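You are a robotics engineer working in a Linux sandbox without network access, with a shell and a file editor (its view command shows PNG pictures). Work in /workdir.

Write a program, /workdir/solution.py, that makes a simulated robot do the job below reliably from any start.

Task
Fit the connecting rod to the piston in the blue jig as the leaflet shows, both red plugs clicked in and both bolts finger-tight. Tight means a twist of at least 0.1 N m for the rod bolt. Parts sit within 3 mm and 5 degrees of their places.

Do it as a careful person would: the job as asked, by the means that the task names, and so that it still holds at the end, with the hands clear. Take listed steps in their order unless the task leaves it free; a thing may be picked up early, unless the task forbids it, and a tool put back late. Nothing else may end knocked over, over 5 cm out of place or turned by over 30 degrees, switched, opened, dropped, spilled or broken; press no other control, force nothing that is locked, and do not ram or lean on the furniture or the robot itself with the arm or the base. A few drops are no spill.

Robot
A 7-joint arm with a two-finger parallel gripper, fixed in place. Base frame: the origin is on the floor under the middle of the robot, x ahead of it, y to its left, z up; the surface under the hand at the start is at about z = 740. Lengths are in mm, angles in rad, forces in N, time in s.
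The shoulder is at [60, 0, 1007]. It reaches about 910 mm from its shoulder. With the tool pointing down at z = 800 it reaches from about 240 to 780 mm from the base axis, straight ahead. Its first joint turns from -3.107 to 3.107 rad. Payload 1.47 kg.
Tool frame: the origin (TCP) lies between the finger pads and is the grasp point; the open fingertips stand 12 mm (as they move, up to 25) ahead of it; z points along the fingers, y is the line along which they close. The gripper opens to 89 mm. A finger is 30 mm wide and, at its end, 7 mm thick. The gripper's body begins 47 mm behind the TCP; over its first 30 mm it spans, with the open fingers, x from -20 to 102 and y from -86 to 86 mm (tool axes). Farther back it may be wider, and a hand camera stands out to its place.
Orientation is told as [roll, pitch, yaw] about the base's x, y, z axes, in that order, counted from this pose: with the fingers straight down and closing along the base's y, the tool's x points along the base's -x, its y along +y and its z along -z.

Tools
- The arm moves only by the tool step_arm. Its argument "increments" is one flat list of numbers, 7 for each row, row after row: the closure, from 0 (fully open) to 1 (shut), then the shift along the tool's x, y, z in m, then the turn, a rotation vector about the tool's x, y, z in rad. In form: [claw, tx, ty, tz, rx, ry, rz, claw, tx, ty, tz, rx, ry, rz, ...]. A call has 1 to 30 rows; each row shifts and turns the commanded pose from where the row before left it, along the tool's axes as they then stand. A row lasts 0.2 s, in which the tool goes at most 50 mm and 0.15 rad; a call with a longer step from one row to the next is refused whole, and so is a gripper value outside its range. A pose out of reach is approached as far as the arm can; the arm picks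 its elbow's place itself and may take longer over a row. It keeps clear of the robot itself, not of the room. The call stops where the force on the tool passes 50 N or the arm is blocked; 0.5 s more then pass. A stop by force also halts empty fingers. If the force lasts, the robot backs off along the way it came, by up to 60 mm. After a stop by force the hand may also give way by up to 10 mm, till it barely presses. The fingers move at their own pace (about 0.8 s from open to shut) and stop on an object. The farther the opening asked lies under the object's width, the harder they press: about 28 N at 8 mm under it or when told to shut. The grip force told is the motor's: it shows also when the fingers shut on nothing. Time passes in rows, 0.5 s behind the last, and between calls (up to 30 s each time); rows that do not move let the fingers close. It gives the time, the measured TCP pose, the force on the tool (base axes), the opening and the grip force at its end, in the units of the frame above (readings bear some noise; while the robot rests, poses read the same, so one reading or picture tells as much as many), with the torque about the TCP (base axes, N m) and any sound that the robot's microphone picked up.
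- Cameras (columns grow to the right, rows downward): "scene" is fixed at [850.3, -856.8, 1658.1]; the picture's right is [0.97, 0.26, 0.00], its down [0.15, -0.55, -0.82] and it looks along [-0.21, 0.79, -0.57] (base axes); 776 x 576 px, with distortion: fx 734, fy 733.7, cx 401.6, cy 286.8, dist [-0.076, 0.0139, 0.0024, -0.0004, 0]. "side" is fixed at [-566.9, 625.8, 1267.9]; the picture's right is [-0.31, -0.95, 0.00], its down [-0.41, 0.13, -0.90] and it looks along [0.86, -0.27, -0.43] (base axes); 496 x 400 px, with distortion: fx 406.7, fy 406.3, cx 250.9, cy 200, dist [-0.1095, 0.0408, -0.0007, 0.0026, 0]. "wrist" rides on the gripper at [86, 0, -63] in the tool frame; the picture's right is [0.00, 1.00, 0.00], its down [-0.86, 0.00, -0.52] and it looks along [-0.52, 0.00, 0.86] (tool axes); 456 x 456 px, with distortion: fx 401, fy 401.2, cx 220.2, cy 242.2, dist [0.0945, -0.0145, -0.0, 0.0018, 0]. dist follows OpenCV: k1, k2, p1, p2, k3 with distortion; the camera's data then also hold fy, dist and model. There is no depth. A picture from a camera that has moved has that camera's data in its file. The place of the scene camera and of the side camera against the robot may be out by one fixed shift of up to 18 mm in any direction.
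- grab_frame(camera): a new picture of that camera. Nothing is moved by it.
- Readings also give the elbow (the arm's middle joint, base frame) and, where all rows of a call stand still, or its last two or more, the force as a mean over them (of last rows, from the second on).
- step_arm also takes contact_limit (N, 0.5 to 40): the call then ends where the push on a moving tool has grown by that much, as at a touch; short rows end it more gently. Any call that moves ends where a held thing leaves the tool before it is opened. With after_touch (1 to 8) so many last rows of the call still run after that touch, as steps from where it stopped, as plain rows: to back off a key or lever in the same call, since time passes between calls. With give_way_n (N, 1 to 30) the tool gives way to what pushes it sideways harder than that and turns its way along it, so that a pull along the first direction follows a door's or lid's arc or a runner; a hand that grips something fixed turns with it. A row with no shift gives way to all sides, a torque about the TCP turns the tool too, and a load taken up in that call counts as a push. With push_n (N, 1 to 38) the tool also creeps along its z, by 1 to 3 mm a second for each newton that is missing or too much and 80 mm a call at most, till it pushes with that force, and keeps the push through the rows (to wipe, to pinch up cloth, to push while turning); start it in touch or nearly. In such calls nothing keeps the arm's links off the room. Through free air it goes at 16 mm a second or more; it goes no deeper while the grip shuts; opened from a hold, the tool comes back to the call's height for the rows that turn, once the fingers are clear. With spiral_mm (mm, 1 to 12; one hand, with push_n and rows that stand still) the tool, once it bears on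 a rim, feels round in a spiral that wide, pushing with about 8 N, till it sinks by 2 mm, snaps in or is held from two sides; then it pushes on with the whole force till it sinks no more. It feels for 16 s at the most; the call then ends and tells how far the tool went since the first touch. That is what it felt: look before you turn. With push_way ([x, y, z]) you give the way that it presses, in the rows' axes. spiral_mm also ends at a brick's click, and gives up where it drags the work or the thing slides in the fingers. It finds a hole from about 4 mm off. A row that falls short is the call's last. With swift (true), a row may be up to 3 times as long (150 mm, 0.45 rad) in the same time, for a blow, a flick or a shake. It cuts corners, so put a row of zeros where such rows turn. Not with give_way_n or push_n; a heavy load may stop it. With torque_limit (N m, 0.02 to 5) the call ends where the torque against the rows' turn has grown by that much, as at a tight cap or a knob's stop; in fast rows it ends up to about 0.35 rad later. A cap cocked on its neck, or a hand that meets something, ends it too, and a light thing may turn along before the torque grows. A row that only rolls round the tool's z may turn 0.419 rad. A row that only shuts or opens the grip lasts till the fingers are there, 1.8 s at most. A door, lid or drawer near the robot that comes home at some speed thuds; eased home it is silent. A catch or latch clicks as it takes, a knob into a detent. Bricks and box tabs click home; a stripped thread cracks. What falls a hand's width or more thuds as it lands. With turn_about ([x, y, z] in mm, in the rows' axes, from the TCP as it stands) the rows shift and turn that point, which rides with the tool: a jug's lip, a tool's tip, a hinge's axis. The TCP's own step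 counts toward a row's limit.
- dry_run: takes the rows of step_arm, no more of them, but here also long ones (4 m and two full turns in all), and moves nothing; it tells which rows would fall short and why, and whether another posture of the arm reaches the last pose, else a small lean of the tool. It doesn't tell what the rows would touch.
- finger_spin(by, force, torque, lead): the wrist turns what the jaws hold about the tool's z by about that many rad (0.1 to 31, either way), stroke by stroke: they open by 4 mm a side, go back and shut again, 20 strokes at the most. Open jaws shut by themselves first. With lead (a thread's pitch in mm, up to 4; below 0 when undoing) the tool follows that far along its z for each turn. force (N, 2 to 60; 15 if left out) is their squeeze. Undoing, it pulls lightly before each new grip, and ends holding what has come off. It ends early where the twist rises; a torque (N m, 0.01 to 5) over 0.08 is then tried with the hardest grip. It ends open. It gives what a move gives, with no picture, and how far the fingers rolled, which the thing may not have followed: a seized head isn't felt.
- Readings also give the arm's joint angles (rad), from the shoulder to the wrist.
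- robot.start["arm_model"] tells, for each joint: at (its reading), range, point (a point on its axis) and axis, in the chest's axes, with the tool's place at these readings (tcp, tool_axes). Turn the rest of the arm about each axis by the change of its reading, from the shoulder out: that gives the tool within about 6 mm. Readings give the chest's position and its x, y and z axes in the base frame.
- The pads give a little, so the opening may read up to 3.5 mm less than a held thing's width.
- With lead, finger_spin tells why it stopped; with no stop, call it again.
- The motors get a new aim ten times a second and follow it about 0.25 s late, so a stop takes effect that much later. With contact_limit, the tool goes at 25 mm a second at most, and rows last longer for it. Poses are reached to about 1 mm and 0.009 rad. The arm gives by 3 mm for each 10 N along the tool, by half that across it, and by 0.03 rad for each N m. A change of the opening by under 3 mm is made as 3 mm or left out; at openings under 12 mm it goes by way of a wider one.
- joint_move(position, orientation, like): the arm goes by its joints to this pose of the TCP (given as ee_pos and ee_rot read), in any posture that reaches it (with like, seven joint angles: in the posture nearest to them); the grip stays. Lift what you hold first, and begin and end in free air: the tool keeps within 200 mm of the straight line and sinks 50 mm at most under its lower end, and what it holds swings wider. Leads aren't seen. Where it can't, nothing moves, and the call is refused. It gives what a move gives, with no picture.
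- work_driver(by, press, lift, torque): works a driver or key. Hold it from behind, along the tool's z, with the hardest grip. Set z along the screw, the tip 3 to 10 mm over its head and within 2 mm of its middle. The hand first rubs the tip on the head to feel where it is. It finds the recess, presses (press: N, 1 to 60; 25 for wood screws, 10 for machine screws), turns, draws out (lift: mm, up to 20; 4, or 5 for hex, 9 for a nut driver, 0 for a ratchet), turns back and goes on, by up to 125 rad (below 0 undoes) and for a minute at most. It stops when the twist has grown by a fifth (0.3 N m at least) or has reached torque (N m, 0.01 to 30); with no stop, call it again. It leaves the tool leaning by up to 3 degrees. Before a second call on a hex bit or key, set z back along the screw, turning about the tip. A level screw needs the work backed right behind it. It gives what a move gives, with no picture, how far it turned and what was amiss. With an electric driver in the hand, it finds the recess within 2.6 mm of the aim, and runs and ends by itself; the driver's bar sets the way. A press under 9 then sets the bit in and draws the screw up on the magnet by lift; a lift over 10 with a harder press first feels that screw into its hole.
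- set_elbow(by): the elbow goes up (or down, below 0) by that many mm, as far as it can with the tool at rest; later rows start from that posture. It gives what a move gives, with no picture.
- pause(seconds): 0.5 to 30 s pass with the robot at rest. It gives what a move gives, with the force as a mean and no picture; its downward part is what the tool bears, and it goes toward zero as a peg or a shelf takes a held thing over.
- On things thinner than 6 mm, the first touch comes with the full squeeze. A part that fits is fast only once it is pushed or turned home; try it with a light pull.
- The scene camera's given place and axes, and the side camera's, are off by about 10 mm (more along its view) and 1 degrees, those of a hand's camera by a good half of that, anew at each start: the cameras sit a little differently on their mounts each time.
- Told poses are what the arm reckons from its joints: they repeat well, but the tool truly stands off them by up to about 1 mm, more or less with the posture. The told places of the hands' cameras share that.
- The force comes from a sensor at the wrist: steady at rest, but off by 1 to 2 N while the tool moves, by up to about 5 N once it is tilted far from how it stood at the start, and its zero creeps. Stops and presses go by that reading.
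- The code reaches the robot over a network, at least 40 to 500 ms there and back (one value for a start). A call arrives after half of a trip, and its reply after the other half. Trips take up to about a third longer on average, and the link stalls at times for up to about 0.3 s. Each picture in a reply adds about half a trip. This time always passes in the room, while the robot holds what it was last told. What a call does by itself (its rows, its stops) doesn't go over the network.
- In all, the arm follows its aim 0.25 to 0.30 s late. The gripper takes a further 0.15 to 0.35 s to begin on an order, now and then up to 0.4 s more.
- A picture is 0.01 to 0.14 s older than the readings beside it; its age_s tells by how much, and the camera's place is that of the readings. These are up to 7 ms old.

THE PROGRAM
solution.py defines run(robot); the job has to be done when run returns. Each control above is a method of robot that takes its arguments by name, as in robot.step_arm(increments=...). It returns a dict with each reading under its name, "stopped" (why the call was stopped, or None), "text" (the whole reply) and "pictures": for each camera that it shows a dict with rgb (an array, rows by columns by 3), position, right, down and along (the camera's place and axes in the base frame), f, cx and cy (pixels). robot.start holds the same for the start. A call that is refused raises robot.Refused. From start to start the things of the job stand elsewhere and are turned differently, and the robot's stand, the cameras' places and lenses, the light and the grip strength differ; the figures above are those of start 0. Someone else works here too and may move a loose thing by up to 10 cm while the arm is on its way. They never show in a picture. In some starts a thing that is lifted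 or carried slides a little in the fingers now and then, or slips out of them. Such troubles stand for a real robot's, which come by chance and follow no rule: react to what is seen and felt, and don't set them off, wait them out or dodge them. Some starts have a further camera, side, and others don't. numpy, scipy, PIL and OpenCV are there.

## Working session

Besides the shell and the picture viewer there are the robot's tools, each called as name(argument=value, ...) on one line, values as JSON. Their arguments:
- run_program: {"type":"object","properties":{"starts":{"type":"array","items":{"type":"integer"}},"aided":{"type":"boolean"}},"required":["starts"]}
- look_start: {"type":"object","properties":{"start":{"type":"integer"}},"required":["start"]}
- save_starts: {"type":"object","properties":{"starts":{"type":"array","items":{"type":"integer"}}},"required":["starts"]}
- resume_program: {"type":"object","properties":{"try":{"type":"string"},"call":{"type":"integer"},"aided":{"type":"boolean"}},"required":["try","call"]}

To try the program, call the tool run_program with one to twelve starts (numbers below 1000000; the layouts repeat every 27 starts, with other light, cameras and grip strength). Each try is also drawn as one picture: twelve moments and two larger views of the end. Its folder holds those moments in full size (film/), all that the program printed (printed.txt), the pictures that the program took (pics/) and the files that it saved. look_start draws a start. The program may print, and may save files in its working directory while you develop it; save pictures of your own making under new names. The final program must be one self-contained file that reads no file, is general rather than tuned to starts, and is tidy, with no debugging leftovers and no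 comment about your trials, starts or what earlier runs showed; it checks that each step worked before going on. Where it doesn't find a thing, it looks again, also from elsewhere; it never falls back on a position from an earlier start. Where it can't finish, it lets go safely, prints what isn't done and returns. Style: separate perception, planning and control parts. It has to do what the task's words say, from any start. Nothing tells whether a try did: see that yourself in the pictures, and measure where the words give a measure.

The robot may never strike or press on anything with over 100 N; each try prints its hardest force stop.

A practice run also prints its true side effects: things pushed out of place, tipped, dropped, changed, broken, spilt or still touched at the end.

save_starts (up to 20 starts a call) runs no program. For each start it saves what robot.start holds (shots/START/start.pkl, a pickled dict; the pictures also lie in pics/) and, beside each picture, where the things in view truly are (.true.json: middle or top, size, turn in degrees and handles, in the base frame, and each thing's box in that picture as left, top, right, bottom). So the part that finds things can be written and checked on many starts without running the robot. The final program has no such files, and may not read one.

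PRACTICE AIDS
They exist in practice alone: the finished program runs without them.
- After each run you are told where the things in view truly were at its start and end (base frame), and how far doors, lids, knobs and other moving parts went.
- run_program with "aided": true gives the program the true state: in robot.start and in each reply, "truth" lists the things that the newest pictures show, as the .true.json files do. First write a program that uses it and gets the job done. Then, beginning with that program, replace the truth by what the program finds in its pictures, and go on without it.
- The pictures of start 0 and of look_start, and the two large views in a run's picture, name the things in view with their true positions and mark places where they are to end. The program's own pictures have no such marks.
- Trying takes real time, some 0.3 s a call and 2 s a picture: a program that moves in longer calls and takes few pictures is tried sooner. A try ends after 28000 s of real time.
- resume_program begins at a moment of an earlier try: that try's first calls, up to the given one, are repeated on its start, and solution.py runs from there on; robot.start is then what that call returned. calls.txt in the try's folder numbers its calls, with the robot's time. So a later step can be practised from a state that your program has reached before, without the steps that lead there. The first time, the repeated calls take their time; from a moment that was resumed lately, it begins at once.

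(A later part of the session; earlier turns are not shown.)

```bash
cd /workdir; cat src/p4_grasp.py src/p4b_rough.py src/p4c_transfer.py
```

```text
AS_IT_IS = np.eye(4)[None]


class Holds:
    """Poses of the tool in a part's frame, with the jaws' width and a cost for each.

    The holds of a family differ only in how far the jaws stand to one side.
    """

    def __init__(self, T, width, cost=0.0, family=0):
        self.T = np.asarray(T, float).reshape(-1, 4, 4)
        self.width, self.cost, self.family = (np.broadcast_to(v, len(self.T)) for v in (width, cost, family))

    def __len__(self):
        return len(self.T)

    def __getitem__(self, index):
        return Holds(self.T[index], self.width[index], self.cost[index], self.family[index])

    def best_of_each_family(self, costs):
        order = np.argsort(costs)
        order = order[np.isfinite(costs[order])]
        return order[np.unique(self.family[order], return_index=True)[1]]


@functools.lru_cache(None)
def holds_of(kind):
    """All the holds that the grips of a kind of part allow."""
    found = []
    families = [(grip, tilt, side) for grip in kind.grips for tilt in grip.tilts for side in (1, -1)]
    for family, (grip, tilt, side) in enumerate(families):
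        R = frame_from(turn(grip.across * tilt) @ grip.toward, side * grip.across)
        slide, depth = grid(grip.slides, grip.depths).T[:, :, None]
        slide = slide * side
        sideways, _, ahead = ((grip.contacts - grip.anchor) @ R).T
        inside = np.minimum(np.minimum(14.5 - np.abs(sideways - slide), depth - 1 - ahead), 34 + ahead - depth)
        cover = np.clip(inside / 2, 0, 1)
        share = cover.sum(1) / grip.need
        off_middle = np.abs((cover * (sideways - slide)).sum(1)) / np.maximum(cover.sum(1), 1e-6)
        off_anchor = np.abs((cover * sideways).sum(1)) / np.maximum(cover.sum(1), 1e-6)
        cost = grip.cost + 2.5 * np.maximum(1 - share, 0) + 0.02 * off_middle + grip.centring * off_anchor
        behind = np.max((depth - 1 - ahead) * (inside > 0) * (np.abs(sideways - slide) < 12), axis=1)
        cost += 0.4 * shortfall(behind, grip.reserve)
        poses = np.array([pose(grip.anchor + R @ [s, 0, d - fingertip(grip.width)], R)
                          for s, d in zip(slide[:, 0], depth[:, 0])])
        loose = np.all([blades(grip.width + 1.8).clearance(poses @ pose(grip.margin * by), [Body(kind.mesh, np.eye(4))], 1) > 0.1
                        for by in ((X, -X, Z) if grip.margin else [Z])], axis=0)
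        found += [(poses[i], grip.width, cost[i], 20 * family + i % len(grip.depths))
                  for i in np.flatnonzero(loose & (share > 0.4))]
    return Holds(*map(np.array, zip(*found)))


class Seat:
    """Where a part is to go, or lies: its pose, the way it goes in, and the lengths that this run may have.

    Each option is a gap short of the pose at which the jaws may let go, how much wider
    than the part they then stand, and a cost.
    """

    def __init__(self, kind, T, way=-Z, runs=(45, 14), options=((0, 13, 0), (0, 7, 0.6), (0, 4, 1.2)), steepest=rad(66)):
        self.kind, self.T, self.way, self.runs = kind, T, way, runs
        self.options, self.steepest = options, steepest

    def short(self, gap):
        return shifted(self.T, -self.way * gap)


class Visit:
    """How the hand comes to a seat and leaves it.

    `tool` is its pose at the seat, `loaded` the pose clear of the seat with the part,
    `empty` that without it; each has its posture.
    """

    def __init__(self, hold, width, opening, gap, tool, loaded, empty):
        self.hold, self.width, self.opening, self.gap = hold, width, opening, gap
        (self.tool, self.q), (self.loaded, self.loaded_q), (self.empty, self.empty_q) = tool, loaded, empty

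    def shift(self, by):
        self.tool, self.loaded, self.empty = (shifted(T, by) for T in (self.tool, self.loaded, self.empty))


class Station:
    """What each of the holds costs at a seat, in each of the part's like poses."""

    def __init__(self, space, seat, holds, alike=None):
        self.space, self.seat, self.holds = space, seat, holds
        self.alike = seat.kind.alike if alike is None else alike
        poses = (seat.T @ self.alike @ holds.T[:, None]).reshape(-1, 4, 4)
        widths = np.repeat(holds.width, len(self.alike))
        tilt = np.arccos(np.clip(-poses[:, 2, 2], -1, 1))
        cost, self.option = np.full(len(poses), np.inf), np.zeros(len(poses), int)
        possible = (tilt < seat.steepest) & space.kinematics.in_reach(poses)
        for width in np.unique(widths):
            for number, (gap, spread, extra) in enumerate(seat.options):
                index = np.flatnonzero(possible & (widths == width) & (cost > extra + 0.3))
                found = extra + self._crowding(poses[index], gap, float(width), float(min(width + spread, 88)))
                better = found < cost[index]
                cost[index[better]], self.option[index[better]] = found[better], number
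        poses[:, :3, 3] -= np.array(seat.options)[self.option, :1] * seat.way
        index = np.flatnonzero(np.isfinite(cost))
        self.q = np.zeros((len(poses), 7))
        self.q[index], strain = space.postures(poses[index])
        cost[index] += strain
        if seat.runs[0] > 100:
            ends = poses[index]
            ends[:, :3, 3] -= seat.runs[0] * seat.way
            q, reached = space.kinematics.refine(ends, self.q[index])
            cost[index] += 1.5 * (~reached | ~space.kinematics.within_limits(q) | (space.of_arm(q, 5) < 3))
        cost += 0.6 * tilt + 0.35 * tilt ** 2 + 0.6 * np.abs(poses[:, 2, 1])
        self.poses, self.cost = poses, cost.reshape(len(holds), len(self.alike))

    def _crowding(self, poses, gap, width, opening):
        cost, blade, body, runs = np.zeros(len(poses)), self.space.of_blades, self.space.of_bulk, self.seat.runs
        for clearance, back, jaws, least, ample, weight in (
                (blade, gap, opening, 0.6, 2.5, 0.25), (body, gap, opening, 2.4, 10, 0.07), (blade, gap, width, 0.6, 2.5, 0.2),
                (body, max(runs[-1], gap), width, 2.4, 8, 0.05), (body, runs[0], width, -np.inf, 5, 0.2)):
            index = np.flatnonzero(np.isfinite(cost))
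            there = poses[index]
            there[:, :3, 3] -= back * self.seat.way
            found = clearance(there, jaws, ample)
            cost[index] += np.where(found > least, weight * (ample - found), np.inf)
        return cost

    @property
    def least(self):
        return self.cost.min(1)

    def visit(self, h):
        """The cheapest visit with hold h; None if its way in or out is barred, and then it is struck off."""
        variant = int(np.argmin(self.cost[h]))
        i = h * len(self.alike) + variant
        seat, tool, q, width = self.seat, self.poses[i], self.q[i], float(self.holds.width[h])
        gap, spread, _ = seat.options[self.option[i]]
        opening = min(width + spread, 88)

        def first_free(space, jaws, shifts):
            ends = ((shifted(tool, by), space.line(q, tool, shifted(tool, by), jaws, least=1.5)) for by in shifts)
            return next((end for end in ends if end[1] is not None), None)

        loaded = first_free(self.space, width, [-seat.way * max(run - gap, 5) for run in seat.runs])
        beside = Space(self.space.kinematics, [*self.space.bodies, Body(seat.kind.mesh, seat.short(gap))])
        empty = loaded and first_free(beside if spread else self.space, opening,
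                                      [way * length for length in (45, 22, 9) for way in (-tool[:3, 2], -seat.way, Z)])
        if empty:
            return Visit(self.alike[variant] @ self.holds.T[h], width, opening, gap, (tool, q), loaded, empty)
        self.cost[h, variant] = np.inf
        return None


def cheapest(stations, extra):
    """The least cost of one hold at all the stations, and its visit to each; or infinity and None."""
    for _ in range(120):
        total = extra + sum(station.least for station in stations)
        if not np.isfinite(total).any():
            break
        h = int(np.argmin(total))
        visits = [station.visit(h) for station in stations]
        if all(visits):
            return total[h], visits
    return np.inf, None


def visit_with(space, seat, holds, alike=None):
    """The cheapest visit to the seat with any of the holds, or None."""
    _, visits = cheapest([Station(space, seat, holds, alike)], holds.cost)
    return visits and visits[0]


def random_tools(point, scatter, count=24000):
    """Tool poses that point downward in any way, with the fingertips about the point."""
    ways = DICE.normal(size=(count, 3))
    ways[:, 2] = -np.abs(ways[:, 2]) - 0.25 * np.hypot(ways[:, 0], ways[:, 1])
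    z, y = unit(ways), unit(np.cross(ways, DICE.normal(size=(count, 3))))
    poses = np.tile(np.eye(4), (count, 1, 1))
    poses[:, :3, :3] = np.stack([np.cross(y, z), y, z], 2)
    offsets = DICE.uniform(-1, 1, (count, 3)) * scatter * np.where(DICE.random((count, 1)) < 0.5, [1, 0, 1], 1)
    poses[:, :3, 3] = point + np.einsum("nij,nj->ni", poses[:, :3, :3], offsets - 20 * Z)
    return poses


def climb(space, poses, judge, rounds=60):
    """Tool poses without a fault, found by bettering the given ones at random; judge gives faults and costs."""
    kinematics = space.kinematics

    def rate(poses, q, reached):
        faults, costs = judge(poses)
        beyond = shortfall(q, kinematics.low + kinematics.ABOVE_LOW + 0.05) + shortfall(
            -q, kinematics.BELOW_HIGH + 0.05 - kinematics.high)
        room = space.of_arm(q, 15)
        faults = faults + 0.3 * shortfall(room, 4) + 30 * beyond.sum(1) + 50 * ~reached
        return faults, 3 * (faults > 0) + faults + 0.3 * (costs + kinematics.strain(q) + 0.03 * (15 - room))

    poses = poses[kinematics.in_reach(poses)]
    if len(poses) < 100:
        return poses[:0]
    poses = poses[np.argsort(np.concatenate([judge(some)[0] for some in np.array_split(poses, 10)]))[:1500]]
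    q, reached = kinematics.solve(poses)
    faults, scores = rate(poses, q, reached)
    for keep, size in zip(np.geomspace(400, 50, rounds).astype(int), np.geomspace(1, 0.15, rounds)):
        best, brood = np.argsort(scores)[:keep], 1200 // keep
        poses, q, faults, scores = poses[best], q[best], faults[best], scores[best]
        parents = np.repeat(np.arange(len(best)), brood)
        steps = DICE.normal(size=(len(parents), 6)) * size * DICE.uniform(0.2, 1.3, (len(parents), 1))
        tried = poses[parents]
        tried[:, :3, 3] += 20 * tried[:, :3, 2] + steps[:, :3] * [4, 4, 1.5]
        tried[:, :3, :3] = turn(0.13 * steps[:, 3:]) @ tried[:, :3, :3]
        tried[:, :3, 3] -= 20 * tried[:, :3, 2]
        tried_q, reached = kinematics.refine(tried, q[parents], 8)
        tried_faults, tried_scores = rate(tried, tried_q, reached)
        child = np.argmin(tried_scores.reshape(-1, brood), axis=1) + np.arange(len(best)) * brood
        better = tried_scores[child] < scores
        for old, new in ((poses, tried), (q, tried_q), (faults, tried_faults), (scores, tried_scores)):
            old[better] = new[child[better]]
    order = np.argsort(scores)
    return poses[order[faults[order] == 0]]


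def crowding(space, poses, openings, with_bulk=True):
    """Faults and costs of the hand's nearness to things, each pose with its own opening."""
    faults, costs = np.zeros(len(poses)), np.zeros(len(poses))
    for opening in np.unique(openings):
        index = np.flatnonzero(openings == opening)
        room = space.of_blades(poses[index], float(opening), 2.5)
        faults[index] += shortfall(room, 0.7)
        costs[index] += 0.4 * (2.5 - room)
        for balls in bulk(float(opening)) if with_bulk else ():
            room = balls.clearance(poses[index], space.bodies, 8)
            faults[index] += 0.5 * shortfall(room, 2.6)
            costs[index] += 0.03 * (8 - room) ** 2
    return faults, costs


def pinch(space, part, poses):
    """How jaws at the poses would close on the part: faults, costs, the width held and the opening needed."""
    points = apply(part.T, thinned(part.mesh.points, part.mesh.radius / 14)).astype(np.float32)
    axes, origins = poses[:, :3, :3].astype(np.float32), poses[:, None, :3, 3].astype(np.float32)
    x, y, z = np.moveaxis((points - origins) @ axes, 2, 0)
    tips = np.array([fingertip(min(2 * half + 4, 88)) for half in np.abs(y).max(1)], np.float32)[:, None]
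    inside = np.minimum(np.minimum(15 - np.abs(x), tips - z), z - tips + 40)
    faults, ends, middles, spreads = np.zeros(len(poses)), [], [], 0
    for side in (y, -y):
        firm = side - np.maximum(2.5 - inside, 0)
        outmost = firm.max(1, keepdims=True)
        ends.append(np.max(side - 10 * np.maximum(-1.5 - inside, 0), axis=1))
        faults += shortfall(outmost[:, 0], ends[-1] - 0.3) + shortfall(inside.max(1), 3.5)
        weights = np.exp((firm - outmost) / 0.5)
        weights /= weights.sum(1, keepdims=True)
        middles.append(np.stack([np.sum(weights * x, 1), np.sum(weights * z, 1)], 1))
        spreads += np.sqrt(np.sum(weights * ((x - middles[-1][:, :1]) ** 2 + (z - middles[-1][:, 1:]) ** 2), 1))
    width, opening = np.clip(ends[0] + ends[1], 1, 88), 2 * np.maximum(*ends) + 4
    skew = np.maximum(np.linalg.norm(middles[0] - middles[1], axis=1) - 0.7 * spreads, 0) / width
    middle = np.einsum("ni,nij->nj", part.middle - poses[:, :3, 3], poses[:, :3, :3])
    lever = np.linalg.norm(middle[:, ::2] - (middles[0] + middles[1]) / 2, axis=1)
    centred = np.tile(shifted(part.T, 2 * Z), (len(poses), 1, 1))
    centred[:, :3, 3] += poses[:, :3, 1] * (ends[1] - ends[0])[:, None] / 2
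    faults += shortfall(load_of(part.kind, np.eye(4)).clearance(centred, space.bodies, 1), -1)
    faults += shortfall(5, centred[:, 2, 3] - part.T[2, 3]) + 10 * shortfall(0.7, skew)
    faults += 0.3 * shortfall(86, opening) + 0.3 * shortfall(width, 5)
    costs = 2.5 * skew + 8 * shortfall(0.3, skew) + 0.03 * lever + 0.04 * np.abs(ends[0] - ends[1]) + 0.15 * shortfall(spreads, 6)
    return faults, costs, 4 * np.floor(width / 4), np.clip(4 * np.ceil(opening / 4), 12, 88)


def rough_holds(space, part):
    """Holds that take the part from where it lies in any way at all."""
    beside = Space(space.kinematics, [*space.bodies, part])

    def judge(poses):
        faults, costs, widths, openings = pinch(space, part, poses)
        (f1, c1), (f2, c2) = crowding(beside, poses, openings), crowding(space, poses, widths, False)
        return faults + f1 + f2, costs + c1 + c2 + 1.2 * (1 + poses[:, 2, 2])

    poses = climb(space, random_tools(part.middle, [15, 38, 5]), judge)
    if not len(poses):
        return ()
    _, costs, _, openings = pinch(space, part, poses)
    return Holds(inv(part.T) @ poses, openings - 4, costs, np.arange(len(poses)))


def roomier_shifts(space, part):
    """Level shifts, the best first, along which the part can slide to where it is easier to take."""
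    kind, holds = part.kind, holds_of(part.kind)
    tools = (upright(part) @ kind.alike @ holds.T[:, None]).reshape(-1, 4, 4)
    tools = DICE.permutation(tools[(tools[:, 2, 2] < -0.4) & (tools[:, 2, 3] > part.middle[2])])[:4000]
    tools = tools[np.isfinite(space.postures(tools)[1])]
    hand, skin, opening = bulk(24.0), load_of(kind, np.eye(4)), float(np.median(holds.width)) + 5

    def ease(by):
        there = shifted(tools, by)
        rooms = [3 * space.of_blades(there, opening, 5), *(balls.clearance(there, space.bodies, 15) for balls in hand)]
        return np.mean(np.sort(np.min(rooms, axis=0))[-5:])

    found, now = [], ease(0 * Z) if len(tools) else np.inf
    for bearing, length in grid(span(0, 345, 15), (15, 30, 55, 90)):
        by = length * level(rad(bearing))
        path = shifted(np.tile(part.T, (12, 1, 1)), np.linspace(by / 12, 1.1 * by, 12) + 2 * Z)
        if skin.clearance(path, space.bodies, 1).min() > -0.5 and len(tools):
            found.append((ease(by) - now, by))
    return [by for gain, by in sorted(found, key=lambda pair: -pair[0]) if gain > 1.5]


def plan_shove(space, part):
    """A straight move of a fingertip that pushes the part to a roomier place, or None.

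    It is given as the tool's pose and posture at the start, the jaws' opening and the shift.
    """
    skin, tried = apply(part.T, thinned(part.mesh.points, part.mesh.radius / 8)), []

    def bite(poses, opening):
        local = (skin - poses[:, None, :3, 3]) @ poses[:, :3, :3]
        local[..., 1] = np.abs(local[..., 1]) - opening / 2
        return -FINGER.distance(local - fingertip(opening) * Z, 12).min(1)

    def judge(poses, by, opening):
        way, openings = unit(by), np.full(len(poses), opening)
        faults, costs = np.mean([crowding(space, shifted(poses, run), openings) for run in (0 * way, 17 * way)], 0)
        onward = sum(crowding(space, shifted(poses, share * by), openings)[0] for share in (0.5, 1))
        bites = np.min([bite(shifted(poses, 9 * way + aside * np.cross(way, Z)), opening) for aside in (-3, 3)], 0)
        faults = 2 * faults + shortfall(-bite(poses, opening), 2) + shortfall(bites, 2.3)
        return faults, costs - bites + np.sqrt(onward)

    for by in roomier_shifts(space, part):
        if len(tried) < 5 and all(angle_between(by, other) > rad(25) for other in tried):
            tried.append(by)
            for opening in (0.0, 88.0):
                starts = random_tools(part.middle - 10 * unit(by), [15, 3 + 0.6 * opening, 8], 10000)
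                poses = climb(space, starts, functools.partial(judge, by=by, opening=opening), 40)[:10]
                for run, T, q, cost in ((run, *start) for run in np.arange(np.linalg.norm(by) + 3, 14, -3)
                                        for start in zip(poses, *space.postures(poses))):
                    if np.isfinite(cost) and space.line(q, T, shifted(T, run * unit(by)), opening) is not None:
                        return T, q, opening, run * unit(by)
    return None


def clear_spots(space, jig, radius):
    """Places on the bench, the roomiest first, where a part can be set down to take it anew."""
    places = grid(span(-300, 560, 20), span(BENCH[0, 1] + 45, BENCH[1, 1] - 70, 15), [0])
    spots, things = apply(jig, places), [body for body in space.bodies if body.mesh is not ROOM]

    def room_at(height, cap):
        return np.min([body.mesh.distance(apply(inv(body.T), spots + Z * height), cap) for body in things], axis=0)

    reach = np.linalg.norm((spots - space.kinematics.shoulder)[:, :2], axis=1)
    merit = (room_at(15, 70) / 70 + np.minimum(room_at(130, 170), WALL - places[:, 1]) / 170 - np.abs(reach - 470) / 250
             + np.minimum(places[:, 1] - BENCH[0, 1], 100) / 120 + np.minimum(BENCH[1, 0] - places[:, 0], 150) / 200)
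    merit[room_at(8, 80) < radius + 10] = -np.inf
    while np.isfinite(merit.max()):
        spot = spots[np.argmax(merit)]
        yield spot
        merit[np.linalg.norm(spots - spot, axis=1) < 90] = -np.inf


def stages(space, spot, kind, rests, all_round=False):
    """Poses that lay a part on the spot, clear of all else, in each of the rests and turned every way that matters."""
    skin = load_of(kind, np.eye(4))
    for rest, yaw in itertools.product(rests, span(0, 330, 30)):
        if all_round or abs(rest[2, 2]) < 0.99 or yaw < (1 if kind.lathed else 180):
            T = spin(Z, rad(yaw)) @ rest
            T = shifted(T, spot - [*apply(T, kind.mesh.middle)[:2], apply(T, kind.mesh.corners)[:, 2].min()])
            if skin.clearance(shifted(T, 6 * Z)[None], space.bodies, 5)[0] > 4:
                yield T


class Transfer:
    """Plans how a part gets to its seat.

    A plan is the visit that picks the part up and the seat to bring it to: its own, or one on the bench
    from which it can be taken in a better way. The bolder the plan, the more the choice is left to chance.
    """

    REGRASP_COST, DEAD_END_COST = 2.0, 30.0

    def __init__(self, space, jig, part, seat, boldness):
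        self.space, self.part, self.boldness, self.holds = space, part, boldness, holds_of(part.kind)
        self.spots = list(itertools.islice(clear_spots(space, jig, min(part.mesh.radius, 50)), 4))
        self.place = self._station(seat)
        self.to_place = self.holds.cost + self.place.least
        self.has_way_in = np.isfinite(self.to_place.min())
        self.laying = [(drop, spread, 0.15 * drop + extra) for drop in part.kind.drops
                       for spread, extra in ((13, 0), (7, 0.6), (4, 1.2))]

    def _station(self, seat):
        station = Station(self.space, seat, self.holds)
        station.cost += self.boldness * DICE.random((self.holds.family.max() + 1, len(station.alike)))[self.holds.family]
        return station

    def by_grips(self):
        """A plan with the grips that are known for the kind of part, or None."""
        kind, holds = self.part.kind, self.holds
        pick = self._station(Seat(kind, upright(self.part), runs=(165, 60, 14) if kind is ROD else (45, 14)))
        best, visits = cheapest([pick, self.place], holds.cost)
        plan, to_pick = visits and (visits[0], self.place.seat), holds.cost + pick.least
        if not np.isfinite(to_pick.min()) or best < self.REGRASP_COST + 0.5 * to_pick.min() + self.to_place.min():
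            return plan
        if plan and kind is ROD:
            return plan
        first = Station(self.space, pick.seat, holds[holds.best_of_each_family(to_pick)])
        cost, staged = self._by_way_of_bench(first, kind.rests, best, self._few(self.to_place), options=self.laying)
        if cost > self.DEAD_END_COST and not kind.lathed:
            first = Station(self.space, pick.seat, holds[np.isfinite(to_pick)])
            staged = self._by_way_of_bench(first, kind.rests, cost, self._in_two_steps(), options=self.laying)[1] or staged
        return staged or plan

    def anyhow(self):
        """A plan with any hold that gets the part out of a tight place, or None."""
        part, holds = self.part, rough_holds(self.space, self.part)
        if not len(holds):
            return None
        source = Seat(part.kind, part.T, runs=(45, 14, 5), options=[(0, 4, 0)], steepest=rad(100))
        return self._by_way_of_bench(Station(self.space, source, holds, AS_IT_IS), [pose(R=part.T[:3, :3])], np.inf,
                                     self._few(self.to_place), options=[(0, 4, 0), (3, 4, 1), (7, 4, 2)],
                                     steepest=rad(100))[1]

    def _few(self, costs):
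        """The best hold of each family, at these costs."""
        return Holds(self.holds.T, self.holds.width, costs)[self.holds.best_of_each_family(costs)]

    def _from_stage(self, T, holds):
        """The least cost of taking the part from where it is laid at T, and on to its seat, with one of the holds."""
        return self.REGRASP_COST + np.min(Station(self.space, Seat(self.part.kind, T), holds).least + holds.cost)

    def _in_two_steps(self):
        """The holds, with their costs, that bring the part to its seat at once or by way of the bench."""
        kind, holds, costs, direct = self.part.kind, self.holds, self.to_place, self._few(self.to_place)
        for T in (T for spot in self.spots[:1] for T in stages(self.space, spot, kind, kind.rests)):
            onward = self._from_stage(T, direct)
            if np.isfinite(onward):
                laid = Station(self.space, Seat(kind, T, options=self.laying), holds).least
                costs = np.minimum(costs, onward + 0.5 * (holds.cost + laid))
        return Holds(holds.T, holds.width, costs)[np.isfinite(costs)]

    def _by_way_of_bench(self, first, rests, best, second, **manner):
        """The cost and the plan with a hold of the first station, a rest and a second hold; or best and None."""
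        space, kind, plan = self.space, self.part.kind, None
        for spot in self.spots:
            for T in stages(space, spot, kind, rests, first.alike is AS_IT_IS):
                there = Station(space, Seat(kind, T, **manner), first.holds, first.alike)
                if np.isfinite(there.least).any():
                    dead_end = self.DEAD_END_COST if T[2, :3] @ upright(self.part)[2, :3] > 0.9 else np.inf
                    onward = min(self._from_stage(T, second), dead_end) + self.boldness * DICE.random()
                    if onward + 0.5 * np.min(there.least + first.least + first.holds.cost) < best:
                        cost, visits = cheapest([first, there], first.holds.cost)
                        if onward + 0.5 * cost < best:
                            best, plan = onward + 0.5 * cost, (visits[0], there.seat)
            if best < second.cost.min() + 7 or len(second) > 400 and best < self.DEAD_END_COST:
                break
        return best, plan
```

```bash
cd /workdir; cat src/q3_handler.py src/q4_job.py; cat t24.py t29.py
```

```text
class Load:
    """A part in the hand: `hold` is the tool's pose in the part's frame, `origin` the visit that picked it up."""

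    def __init__(self, kind, hold, opening, origin):
        self.kind, self.hold, self.opening, self.origin = kind, hold, opening, origin

    @property
    def balls(self):
        return load_of(self.kind, self.hold)

    def part_at(self, tool):
        return Part(self.kind, tool @ inv(self.hold))


class Handler:
    """Picks parts up, carries them and sets them down."""

    def __init__(self, arm, lookout):
        self.arm, self.lookout, self.scene, self.load = arm, lookout, lookout.scene, None

    def space(self, *without):
        return Space(self.arm.kinematics, self.scene.obstacles(*without))

    def go_aloft(self):
        """Draws the arm back, high over the bench."""
        q = np.array([heading(self.scene.jig[:3, 3]), -0.3, 0, 1.9, 0, np.pi - 1.6, 0])
        self.arm.travel(self.scene.obstacles(), self.arm.kinematics.forward(q)[0][0], q)

    def approach(self, goal, posture, opening):
        """Brings the empty hand to the goal, with the jaws at the opening."""
        arm = self.arm
        if abs(opening - arm.opening) > 1:
            if min(self.space().margins(arm.q[None], round(jaws, 0))[0]
                   for jaws in np.linspace(arm.opening, opening, 5)[1:]) < 3:
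                self.go_aloft()
            arm.set_jaws(opening)
        arm.travel(self.scene.obstacles(), goal, posture)

    def pick(self, part, views, visit):
        arm, scene, kind, others = self.arm, self.scene, part.kind, self.scene.bodies(part)
        self.approach(visit.empty, visit.empty_q, visit.opening)
        views = [*views, self.lookout.picture()]
        seen = best_fit(kind, [part.T], views[-1:], others, spread([1, 1, 1, 0.02, 0.02, 0.02]), (4, 2))
        if seen.share < 0.2 and seen.length > 15:
            raise Setback(f"the {kind.name} is no longer there")
        arm.true_up()
        if not arm.slide(visit.tool, 3, 5) and gap(arm.T, visit.tool)[0] > 2.5:
            arm.slide(visit.empty, 4, 12)
            raise Setback(f"the hand met something on its way to the {kind.name}")
        views += [self.lookout.picture()] * 2
        freedom = spread([1, 1, 0.2, 3e-4, 3e-4, 0.03] if part.lying else [1, 1, 1, 0.01, 0.01, 0.01])
        seen = best_fit(kind, [part.T], views, others, freedom, (4, 2))
        hold = clamped(kind, inv(arm.T) @ seen.T @ inv(part.T) @ visit.tool @ inv(visit.hold), visit.hold)
        arm.set_jaws(0)
        if not min(visit.width - 5, 3) < arm.opening < visit.width + 2.2:
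            self.leave(visit)
            raise Setback(f"the jaws did not close on the {kind.name} as they should")
        scene.loose.remove(part)
        self.load = Load(kind, hold, arm.opening, visit)
        if not arm.shift(visit.loaded[:3, 3] - visit.tool[:3, 3], 4, 14) or not self.holds_load():
            raise Setback(f"the {kind.name} did not come up")

    def holds_load(self):
        return self.load is not None and self.arm.opening > 0.5 * self.load.opening

    def visit_with_load(self, seat, alike=None):
        seat = copy.copy(seat)
        seat.steepest += rad(8)
        return visit_with(self.space(), seat, Holds(self.load.hold, self.load.origin.width), alike)

    def carry(self, visit):
        """Brings the load to where it goes in at the visit."""
        load = self.load
        if visit is None:
            raise Setback(f"the {load.kind.name} cannot be brought to its place as it is held")
        load.hold = visit.hold
        if np.all(np.less(gap(self.arm.aim, visit.loaded), (8, 0.12))):
            self.arm.slide(visit.loaded, 3, 12)
        else:
            self.arm.travel(self.scene.obstacles(), visit.loaded, visit.loaded_q, load.balls)
        if not self.holds_load():
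            raise Setback(f"the {load.kind.name} slipped out")
        return visit

    def sight_load(self, view):
        """Corrects the hold by what the view shows of the load; tells whether it had slid markedly."""
        load, others = self.load, self.scene.bodies()
        expected = load.part_at(view.tool)
        seen = between_pads(expected, view, others)
        if seen.share < 0.3:
            wider = between_pads(expected, view, others, True)
            seen = wider if wider.share > max(seen.share + 0.1, 0.38) else seen
        if seen.share < 0.2:
            return False
        ray, off = unit(expected.middle - view.position), seen.middle - expected.middle
        across = off - ray * (off @ ray)
        slid = np.linalg.norm(across) > 1.2 or abs(off @ ray) > 2.2 or load.kind.misfit(seen.T, expected.T)[1] > rad(2.5)
        load.hold = inv(seen.T if slid else shifted(expected.T, across)) @ view.tool
        return slid

    def aim_by_sight(self, visit, view):
        """Moves the visit by as much as the view shows the jig to be off, and trues the hand up for it."""
        scene = self.scene
        marks = [scene.jig_body, scene.piston, *(part for part in scene.fitted.values() if part.kind in (ROD, CAP))]
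        visit.shift(common_shift(marks, view, scene.bodies() + ([self.load.part_at(view.tool)] if self.load else [])))
        self.arm.true_up()

    def line_up(self, seat):
        """Carries the load to its seat, and gives the visit as corrected by sight."""
        visit = self.carry(self.visit_with_load(seat))
        view = self.lookout.picture()
        if self.sight_load(view):
            anew = self.visit_with_load(seat, AS_IT_IS) or self.visit_with_load(seat)
            if anew or gap(self.load.hold, visit.hold)[1] > rad(5):
                visit, view = self.carry(anew), self.lookout.picture()
        visit.shift(apply(visit.tool @ inv(visit.hold), seat.kind.mesh.middle) - self.load.part_at(visit.tool).middle)
        self.aim_by_sight(visit, view)
        return visit

    def advance(self, visit, way, beyond, touch):
        """Goes in at the visit till a touch, at most so far beyond it; tells how far short of it the tool stays."""
        if self.short_of(visit, way) < 16 or self.arm.slide(shifted(visit.tool, -way * 14), 2.5, touch):
            self.arm.slide(shifted(visit.tool, way * beyond), 1.2, touch)
        return self.short_of(visit, way)

    def short_of(self, visit, way):
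        return (visit.tool[:3, 3] - self.arm.T[:3, 3]) @ way

    def leave(self, visit):
        self.load = None
        self.arm.set_jaws(visit.opening)
        self.arm.shift(visit.empty[:3, 3] - visit.tool[:3, 3], 4, 10)

    def set_down(self, visit):
        """Lowers the load onto what is under it and lets it go, as a loose part."""
        if self.advance(visit, -Z, 0 if visit.gap else 5, 4) > 13:
            self.arm.slide(visit.loaded, 4, 12)
            raise Setback(f"something is in the way of the {self.load.kind.name}")
        part = self.load.part_at(shifted(self.arm.T, -Z * visit.gap))
        part.share = 1.0
        self.scene.loose.append(part)
        self.leave(visit)

    def shove(self, part):
        """Pushes a part out of a tight place with a fingertip; tells whether there was a way to."""
        plan = plan_shove(self.space(part), part)
        if plan is None:
            return False
        start, posture, opening, by = plan
        self.approach(start, posture, opening)
        self.arm.true_up()
        self.arm.shift(by, 2, 10)
        went = (self.arm.T[:3, 3] - start[:3, 3]) @ unit(by)
        part.T = shifted(part.T, unit(by) * max(went - 3, 0))
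        self.arm.shift(-unit(by) * np.clip(went, 0, 8), 2, 15)
        return True

    def fetch(self, seat, boldness):
        """Takes a part in such a way that it can go to the seat, by way of the bench if need be."""
        for _ in range(5):
            part, views = self.lookout.locate(seat)
            transfer = Transfer(self.space(part), self.scene.jig, part, seat, boldness)
            if not transfer.has_way_in:
                raise Setback("the hand cannot get at its place")
            plan = transfer.by_grips()
            if plan is None and boldness % 1 and self.shove(part):
                continue
            plan = plan or transfer.anyhow()
            if plan is None and self.shove(part):
                continue
            if plan is None:
                raise Setback(f"there is no way to take the {part.kind.name}")
            visit, goal = plan
            self.pick(part, views, visit)
            if goal is seat:
                return
            self.set_down(self.carry(self.visit_with_load(goal)))
        raise Setback(f"no good hold on the {seat.kind.name} was found")

    def recover(self):
        """Ends with an empty hand and a true chart: puts a load back, or looks for one that was lost."""
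        arm, load = self.arm, self.load
        if load is not None:
            arm.rest(4)
            if self.holds_load():
                if gap(arm.aim, load.origin.tool)[0] > gap(load.origin.loaded, load.origin.tool)[0] + 3:
                    arm.travel(self.scene.obstacles(), load.origin.loaded, load.origin.loaded_q, load.balls)
                self.set_down(load.origin)
            elif load.kind is ROD:
                self.load, self.scene.rod_fell, arm.bumped = None, True, True
            else:
                self.load = None
                self.lookout.search(load.kind, load.part_at(arm.T).middle)
        if arm.bumped:
            arm.bumped = False
            self.lookout.search(None)


class Job:
    """Works through the leaflet: brings each part to its seat, makes it fast, and checks it."""

    TRIES = 7
    TIGHT = 0.15

    def __init__(self, arm, lookout):
        self.arm, self.lookout, self.scene, self.handler = arm, lookout, lookout.scene, Handler(arm, lookout)
        self.seats = assembly(self.scene.jig)
        self.to_do = dict(self.seats)

    def work(self):
        for name, seat in list(self.to_do.items()):
            for attempt in range(self.TRIES):
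                try:
                    self.handler.recover()
                    self.fit(name, seat, 0.5 * attempt)
                    break
                except Setback as setback:
                    print(f"{name}: {setback}")
            else:
                return
            del self.to_do[name]

    def fit(self, name, seat, boldness):
        if name not in self.scene.fitted:
            self.handler.fetch(seat, boldness)
            visit = self.insert(seat)
            self.scene.fitted[name] = Part(seat.kind, seat.short(visit.gap if seat.kind is PIN else 0))
            self.handler.leave(visit)
        if seat.kind is PIN:
            self.push_home(name, seat, boldness)
        elif seat.kind is BOLT:
            self.tighten(name, seat, boldness)
        elif name == "lower shell":
            self.level(name, seat, boldness)
        elif seat.kind is not PLUG:
            self.check(name, seat, 4.5 if seat.kind is SHELL else 2.6, rad(12 if seat.kind is SLEEVE else 7))
        if seat.kind in (CORE, CAP):
            with contextlib.suppress(Setback):
                self.centre_core(boldness)

    def insert(self, seat):
        """Brings the load into its seat, lining it up anew where it does not go in; gives the visit."""
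        arm, handler = self.arm, self.handler
        for _ in range(3):
            visit = handler.line_up(seat)
            if (self.click_in if seat.kind is PLUG else self.put_in)(visit, seat):
                return visit
            if not handler.holds_load():
                raise Setback("it slipped out")
            arm.shift(-seat.way * ((arm.aim[:3, 3] - visit.loaded[:3, 3]) @ seat.way), 3, 25)
        raise Setback("it does not go in")

    def put_in(self, visit, seat):
        """Lowers or slides the load in, feeling for the hole if it lands on the rim; tells whether it went in."""
        arm, handler = self.arm, self.handler
        heavy = seat.kind in (ROD, PIN)
        beyond = 0 if seat.kind in (PIN, BOLT) or seat is self.seats["upper shell"] else visit.gap + 3
        if handler.advance(visit, seat.way, beyond, 8 if heavy else 4) > 1.8 and handler.holds_load():
            arm.feel_in(seat.way, 8 if heavy else 5, 3)
            if handler.holds_load():
                handler.sight_load(self.lookout.picture())
        if not handler.holds_load():
            return False
        part = handler.load.part_at(arm.T)
        short = (apply(seat.T, part.mesh.middle) - part.middle) @ seat.way
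        aside, angle = seat.kind.misfit(part.T, seat.short(short))
        return short < visit.gap + 2.2 and aside < 3 and angle < rad(8)

    def click_in(self, visit, seat):
        """Presses a plug in, ever harder; tells whether it clicked."""
        arm, handler, clicks = self.arm, self.handler, self.arm.clicks
        handler.advance(visit, seat.way, 6, 8)
        for force in (12, 22, 36):
            if arm.clicks == clicks and handler.holds_load():
                arm.feel_in(seat.way, force, 2.5)
        if arm.clicks > clicks:
            arm.rest(2)
            arm.shift(arm.force / 6, 1.5, 20)
        return arm.clicks > clicks

    def reach_for(self, name, seat, holds, boldness):
        """Brings the empty hand to where it goes in to work on a fitted part with one of the holds."""
        holds.cost = holds.cost + boldness * DICE.random(len(holds))
        visit = visit_with(self.handler.space(self.scene.fitted[name]), seat, holds, AS_IT_IS)
        if visit is None:
            raise Setback("the hand cannot get at it")
        self.handler.approach(visit.loaded, visit.loaded_q, visit.width)
        self.handler.aim_by_sight(visit, self.lookout.picture())
        return visit

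    def push_home(self, name, seat, boldness):
        """Pushes the pin to the piston's middle with the fingertips."""
        pin = self.scene.fitted[name]
        run = gap(pin.T, seat.T)[0] + 12
        visit = self.reach_for(name, Seat(PIN, seat.T, seat.way, [run], [(3, 0, 0)]), pin_pushes(), boldness)
        short = self.handler.advance(visit, seat.way, 2.5, 20) + visit.gap
        pin.T = seat.short(max(short, 0))
        self.arm.shift(-seat.way * 16, 3, 20)
        if short > 2.8:
            raise Setback(f"it sticks {short:.0f} mm short of its place")

    def level(self, name, seat, boldness):
        """Presses both ends of the lower shell flush with the rod's split face, unless they are so already."""
        for force in (10, 18, 28):
            if self.check(name, seat, 5, rad(30))[1] < rad(1.3 if force < 15 else 2.2):
                break
            visit = self.reach_for(name, Seat(SHELL, seat.T, -Z, [25], [(2, 0, 0)]), shell_presses(), boldness)
            self.handler.advance(visit, -Z, 12, force)
            self.arm.slide(visit.loaded, 4, 30)
        else:
            self.check(name, seat, slant=rad(4.5))

    def centre_core(self, boldness):
        """Draws the core, and with it the shells, to the rod's middle by shutting the jaws on it, if it stands off."""
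        arm, core, seat = self.arm, self.scene.fitted["core"], self.seats["core"]
        found = seated(seat, self.lookout.close_look(core, 2, (40, 60)), self.scene.bodies(core), 1.5)
        if found.share > 0.22 and abs((found.middle - core.middle) @ self.scene.jig[:3, 0]) > 1:
            visit = self.reach_for("core", Seat(CORE, seat.T, -Z, [40], [(0, 0, 0)]), core_clamps(), boldness)
            if self.handler.advance(visit, -Z, 0, 5) < 2:
                arm.set_jaws(29)
                arm.set_jaws(visit.width)
            arm.slide(visit.loaded, 4, 10)

    def tighten(self, name, seat, boldness):
        """Screws a bolt in with the fingers till it is tight; one that has sunk past its thread is lifted into it."""
        arm, sunk = self.arm, self.check(name, seat, 9)[0] < 3.5
        visit = self.reach_for(name, Seat(BOLT, seat.T, -Z, [35], [(0, 0, 0)]), bolt_turns(self.handler.space(), seat), boldness)
        if self.handler.advance(visit, -Z, 0, 5) > 2:
            arm.slide(visit.loaded, 4, 10)
            raise Setback("the fingers do not get round its head")
        if sunk:
            arm.set_jaws(0)
            arm.shift(12 * Z, 1, 5)
            arm.set_jaws(visit.width)
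            arm.slide(visit.tool, 2, 5)
        tight = arm.screw(13, self.TIGHT, 11)
        arm.shift(35 * Z, 4, 10)
        if not tight:
            raise Setback("it does not get tight")
        self.check(name, seat)

    def check(self, name, seat, slack=2.6, slant=rad(7)):
        """Looks whether a part sits in its seat, and tells how far it is off; if not, it counts as loose again."""
        scene, part, views = self.scene, self.scene.fitted[name], []
        for slants in ((40, 60), (20, 50)):
            views += self.lookout.close_look(part, 2, slants)
            found = seated(seat, views, scene.bodies(part))
            distance, angle = seat.kind.misfit(found.T, seat.T)
            if found.share > 0.22 and distance < slack and angle < slant:
                part.T = found.T if distance > 2.6 else seat.T
                return distance, angle
        del scene.fitted[name]
        if found.share > 0.3:
            scene.loose.append(found)
            raise Setback(f"it sits {distance:.1f} mm and {math.degrees(angle):.0f} degrees off")
        self.lookout.search(seat.kind, part.middle)
        raise Setback("it is not in its place")

    def withdraw(self):
        """Empties the hand and draws the arm back from the bench."""
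        self.handler.recover()
        self.handler.go_aloft()


def run(robot):
    arm = Arm(robot)
    lookout = Lookout(arm)
    for attempt in range(3):
        try:
            lookout.survey(use_fixed_cameras=attempt == 0)
            break
        except Setback as setback:
            print(f"survey: {setback}")
    if lookout.scene is None:
        print("Not done: nothing was fitted, as the jig was not found.")
        return
    job = Job(arm, lookout)
    job.work()
    try:
        job.withdraw()
    except Setback as setback:
        print(f"withdrawing: {setback}")
    print(f"Not done: {', '.join(job.to_do)}." if job.to_do else "All parts are fitted.")
exec(open('/workdir/lib.py').read())
def state_near(st,p,stage):
    """scene when the step `stage` begins; the part nearest p is the one asked for"""
    K,jig,fixed,parts=scene_of(st); done=[]
    me=min(parts,key=lambda x:np.linalg.norm(apply(inv(jig),x.middle)[:2]-p)); parts.remove(me)
    for n,seat in assembly(jig).items():
        if n==stage: return jig,Space(K,[*fixed.values(),*parts,*done]),me,seat
        c=[x for x in parts if x.kind is seat.kind]
        if c: parts.remove(c[0])
        done.append(Part(seat.kind,seat.T))
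CASES={5:((81,6),'front bolt'),16:((82,28),'front bolt'),9:((138,141),'front bolt'),12:((-238,131),'front bolt'),8:((54,125),'front sleeve'),13:((44,115),'front sleeve'),15:((-3,131),'front sleeve'),18:((9,112),'front sleeve')}
def draw(jig,space,part,tool=None,opening=20,half=260,size=480):
    c=apply(inv(jig),part.middle); ims=[]
    for ax in((0,1,2),(0,2,1)):
        im=np.full((size,size,3),255,np.uint8); s=size/(2*half); o=np.array([c[0],0 if ax[1]==1 else 200])
        P=lambda p:np.round(((p[...,list(ax[:2])]-o)*[s,-s]+size/2)).astype(np.int32)
        tris=[(t,b) for b in [*space.bodies,part] if b.mesh not in(ROOM,PEDESTAL) for t in apply(inv(jig)@b.T,b.mesh.triangles)]
        for t,b in sorted(tris,key=lambda x:x[0][:,ax[2]].mean()*(1 if ax[2]==2 else -1)):
            g=int(np.clip(220-t[:,2].mean()*.8,30,230)); cv2.fillConvexPoly(im,P(t),(0,0,255) if b is part else (g,g,g))
        if ax[1]==1: cv2.line(im,tuple(P(np.array([-999,WALL,0]))),tuple(P(np.array([999,WALL,0]))),(0,120,0),1); cv2.circle(im,tuple(P(apply(inv(jig),space.kinematics.shoulder))),5,(255,0,0),-1)
        if tool is not None:
            for B in [*bulk(float(opening)),blades(float(opening))]:
                for p,r in zip(apply(inv(jig)@tool,B.centres),B.radii): cv2.circle(im,tuple(P(p)),int(r*s),(255,100,0),1)
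        ims.append(im)
    return np.vstack(ims)
if __name__=='__main__':
  ims=[]
  for st,(p,stage) in CASES.items():
    jig,space,part,seat=state_near(st,np.array(p),stage); t=time.time()
    h=holds_of(part.kind); pick=Station(space,Seat(part.kind,upright(part)),h); r=rough_holds(space,part)
    print(st,part.kind.name,apply(inv(jig),part.T[:3,3]).round(),(jig[:3,:3].T@part.T[:3,2]).round(2),'shoulder',apply(inv(jig),space.kinematics.shoulder).round(),'regular',np.isfinite(pick.least).sum(),'rough',len(r),'%.0fs'%(time.time()-t),desc(part.T@r.T[0],jig) if len(r) else '',flush=True)
    ims.append(draw(jig,space,part,part.T@r.T[0] if len(r) else None,r.width[0]+4 if len(r) else 20,size=400))
  cv2.imwrite('v/a.png',np.vstack([np.hstack(ims[:4]),np.hstack(ims[4:])]))
__name__='x'; exec(open('/workdir/t24.py').read())
def rs(r): return ''.join('L' if l[2] else 'J' for l in r) if r else 'NOROUTE'
for st in map(int,sys.argv[1:]):
  p,stage=CASES[st]; jig,space,part,seat=state_near(st,np.array(p),stage); K=space.kinematics
  q0=np.array([heading(jig[:3,3]),-.3,0,1.95,0,np.pi+.3-1.95,0]); T0=K.forward(q0)[0][0]
  for rep in range(3):
    t=time.time(); print(st,'shifts',[(b@jig[:3,:2]).round().astype(int).tolist() for b in roomier_shifts(space,part)[:12]],'%.0fs'%(time.time()-t),flush=True)
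    t=time.time(); r=plan_shove(space,part)
    if not r: print(st,'NO SHOVE %.0fs'%(time.time()-t),flush=True); break
    T,q,op,by=r; print(st,'shove',(by@jig[:3,:2]).round(),desc(T,jig),'op',op,'bulk %.1f'%space.of_bulk(T[None],op,10)[0],'%.0fs'%(time.time()-t),rs(Router(Space(K,[*space.bodies,part]),op,None).route(q0,T0,q,T)),flush=True)
    part.T=shifted(part.T,by-3*unit(by)); plan=plan_transfer(space,jig,part,seat,0)
    if plan: print(st,'then',desc(plan[0].tool,jig),plan[0].opening,'bulk %.1f'%space.of_bulk(plan[0].tool[None],float(plan[0].opening),10)[0],'direct' if plan[1] is seat else 'stage',flush=True); break
```

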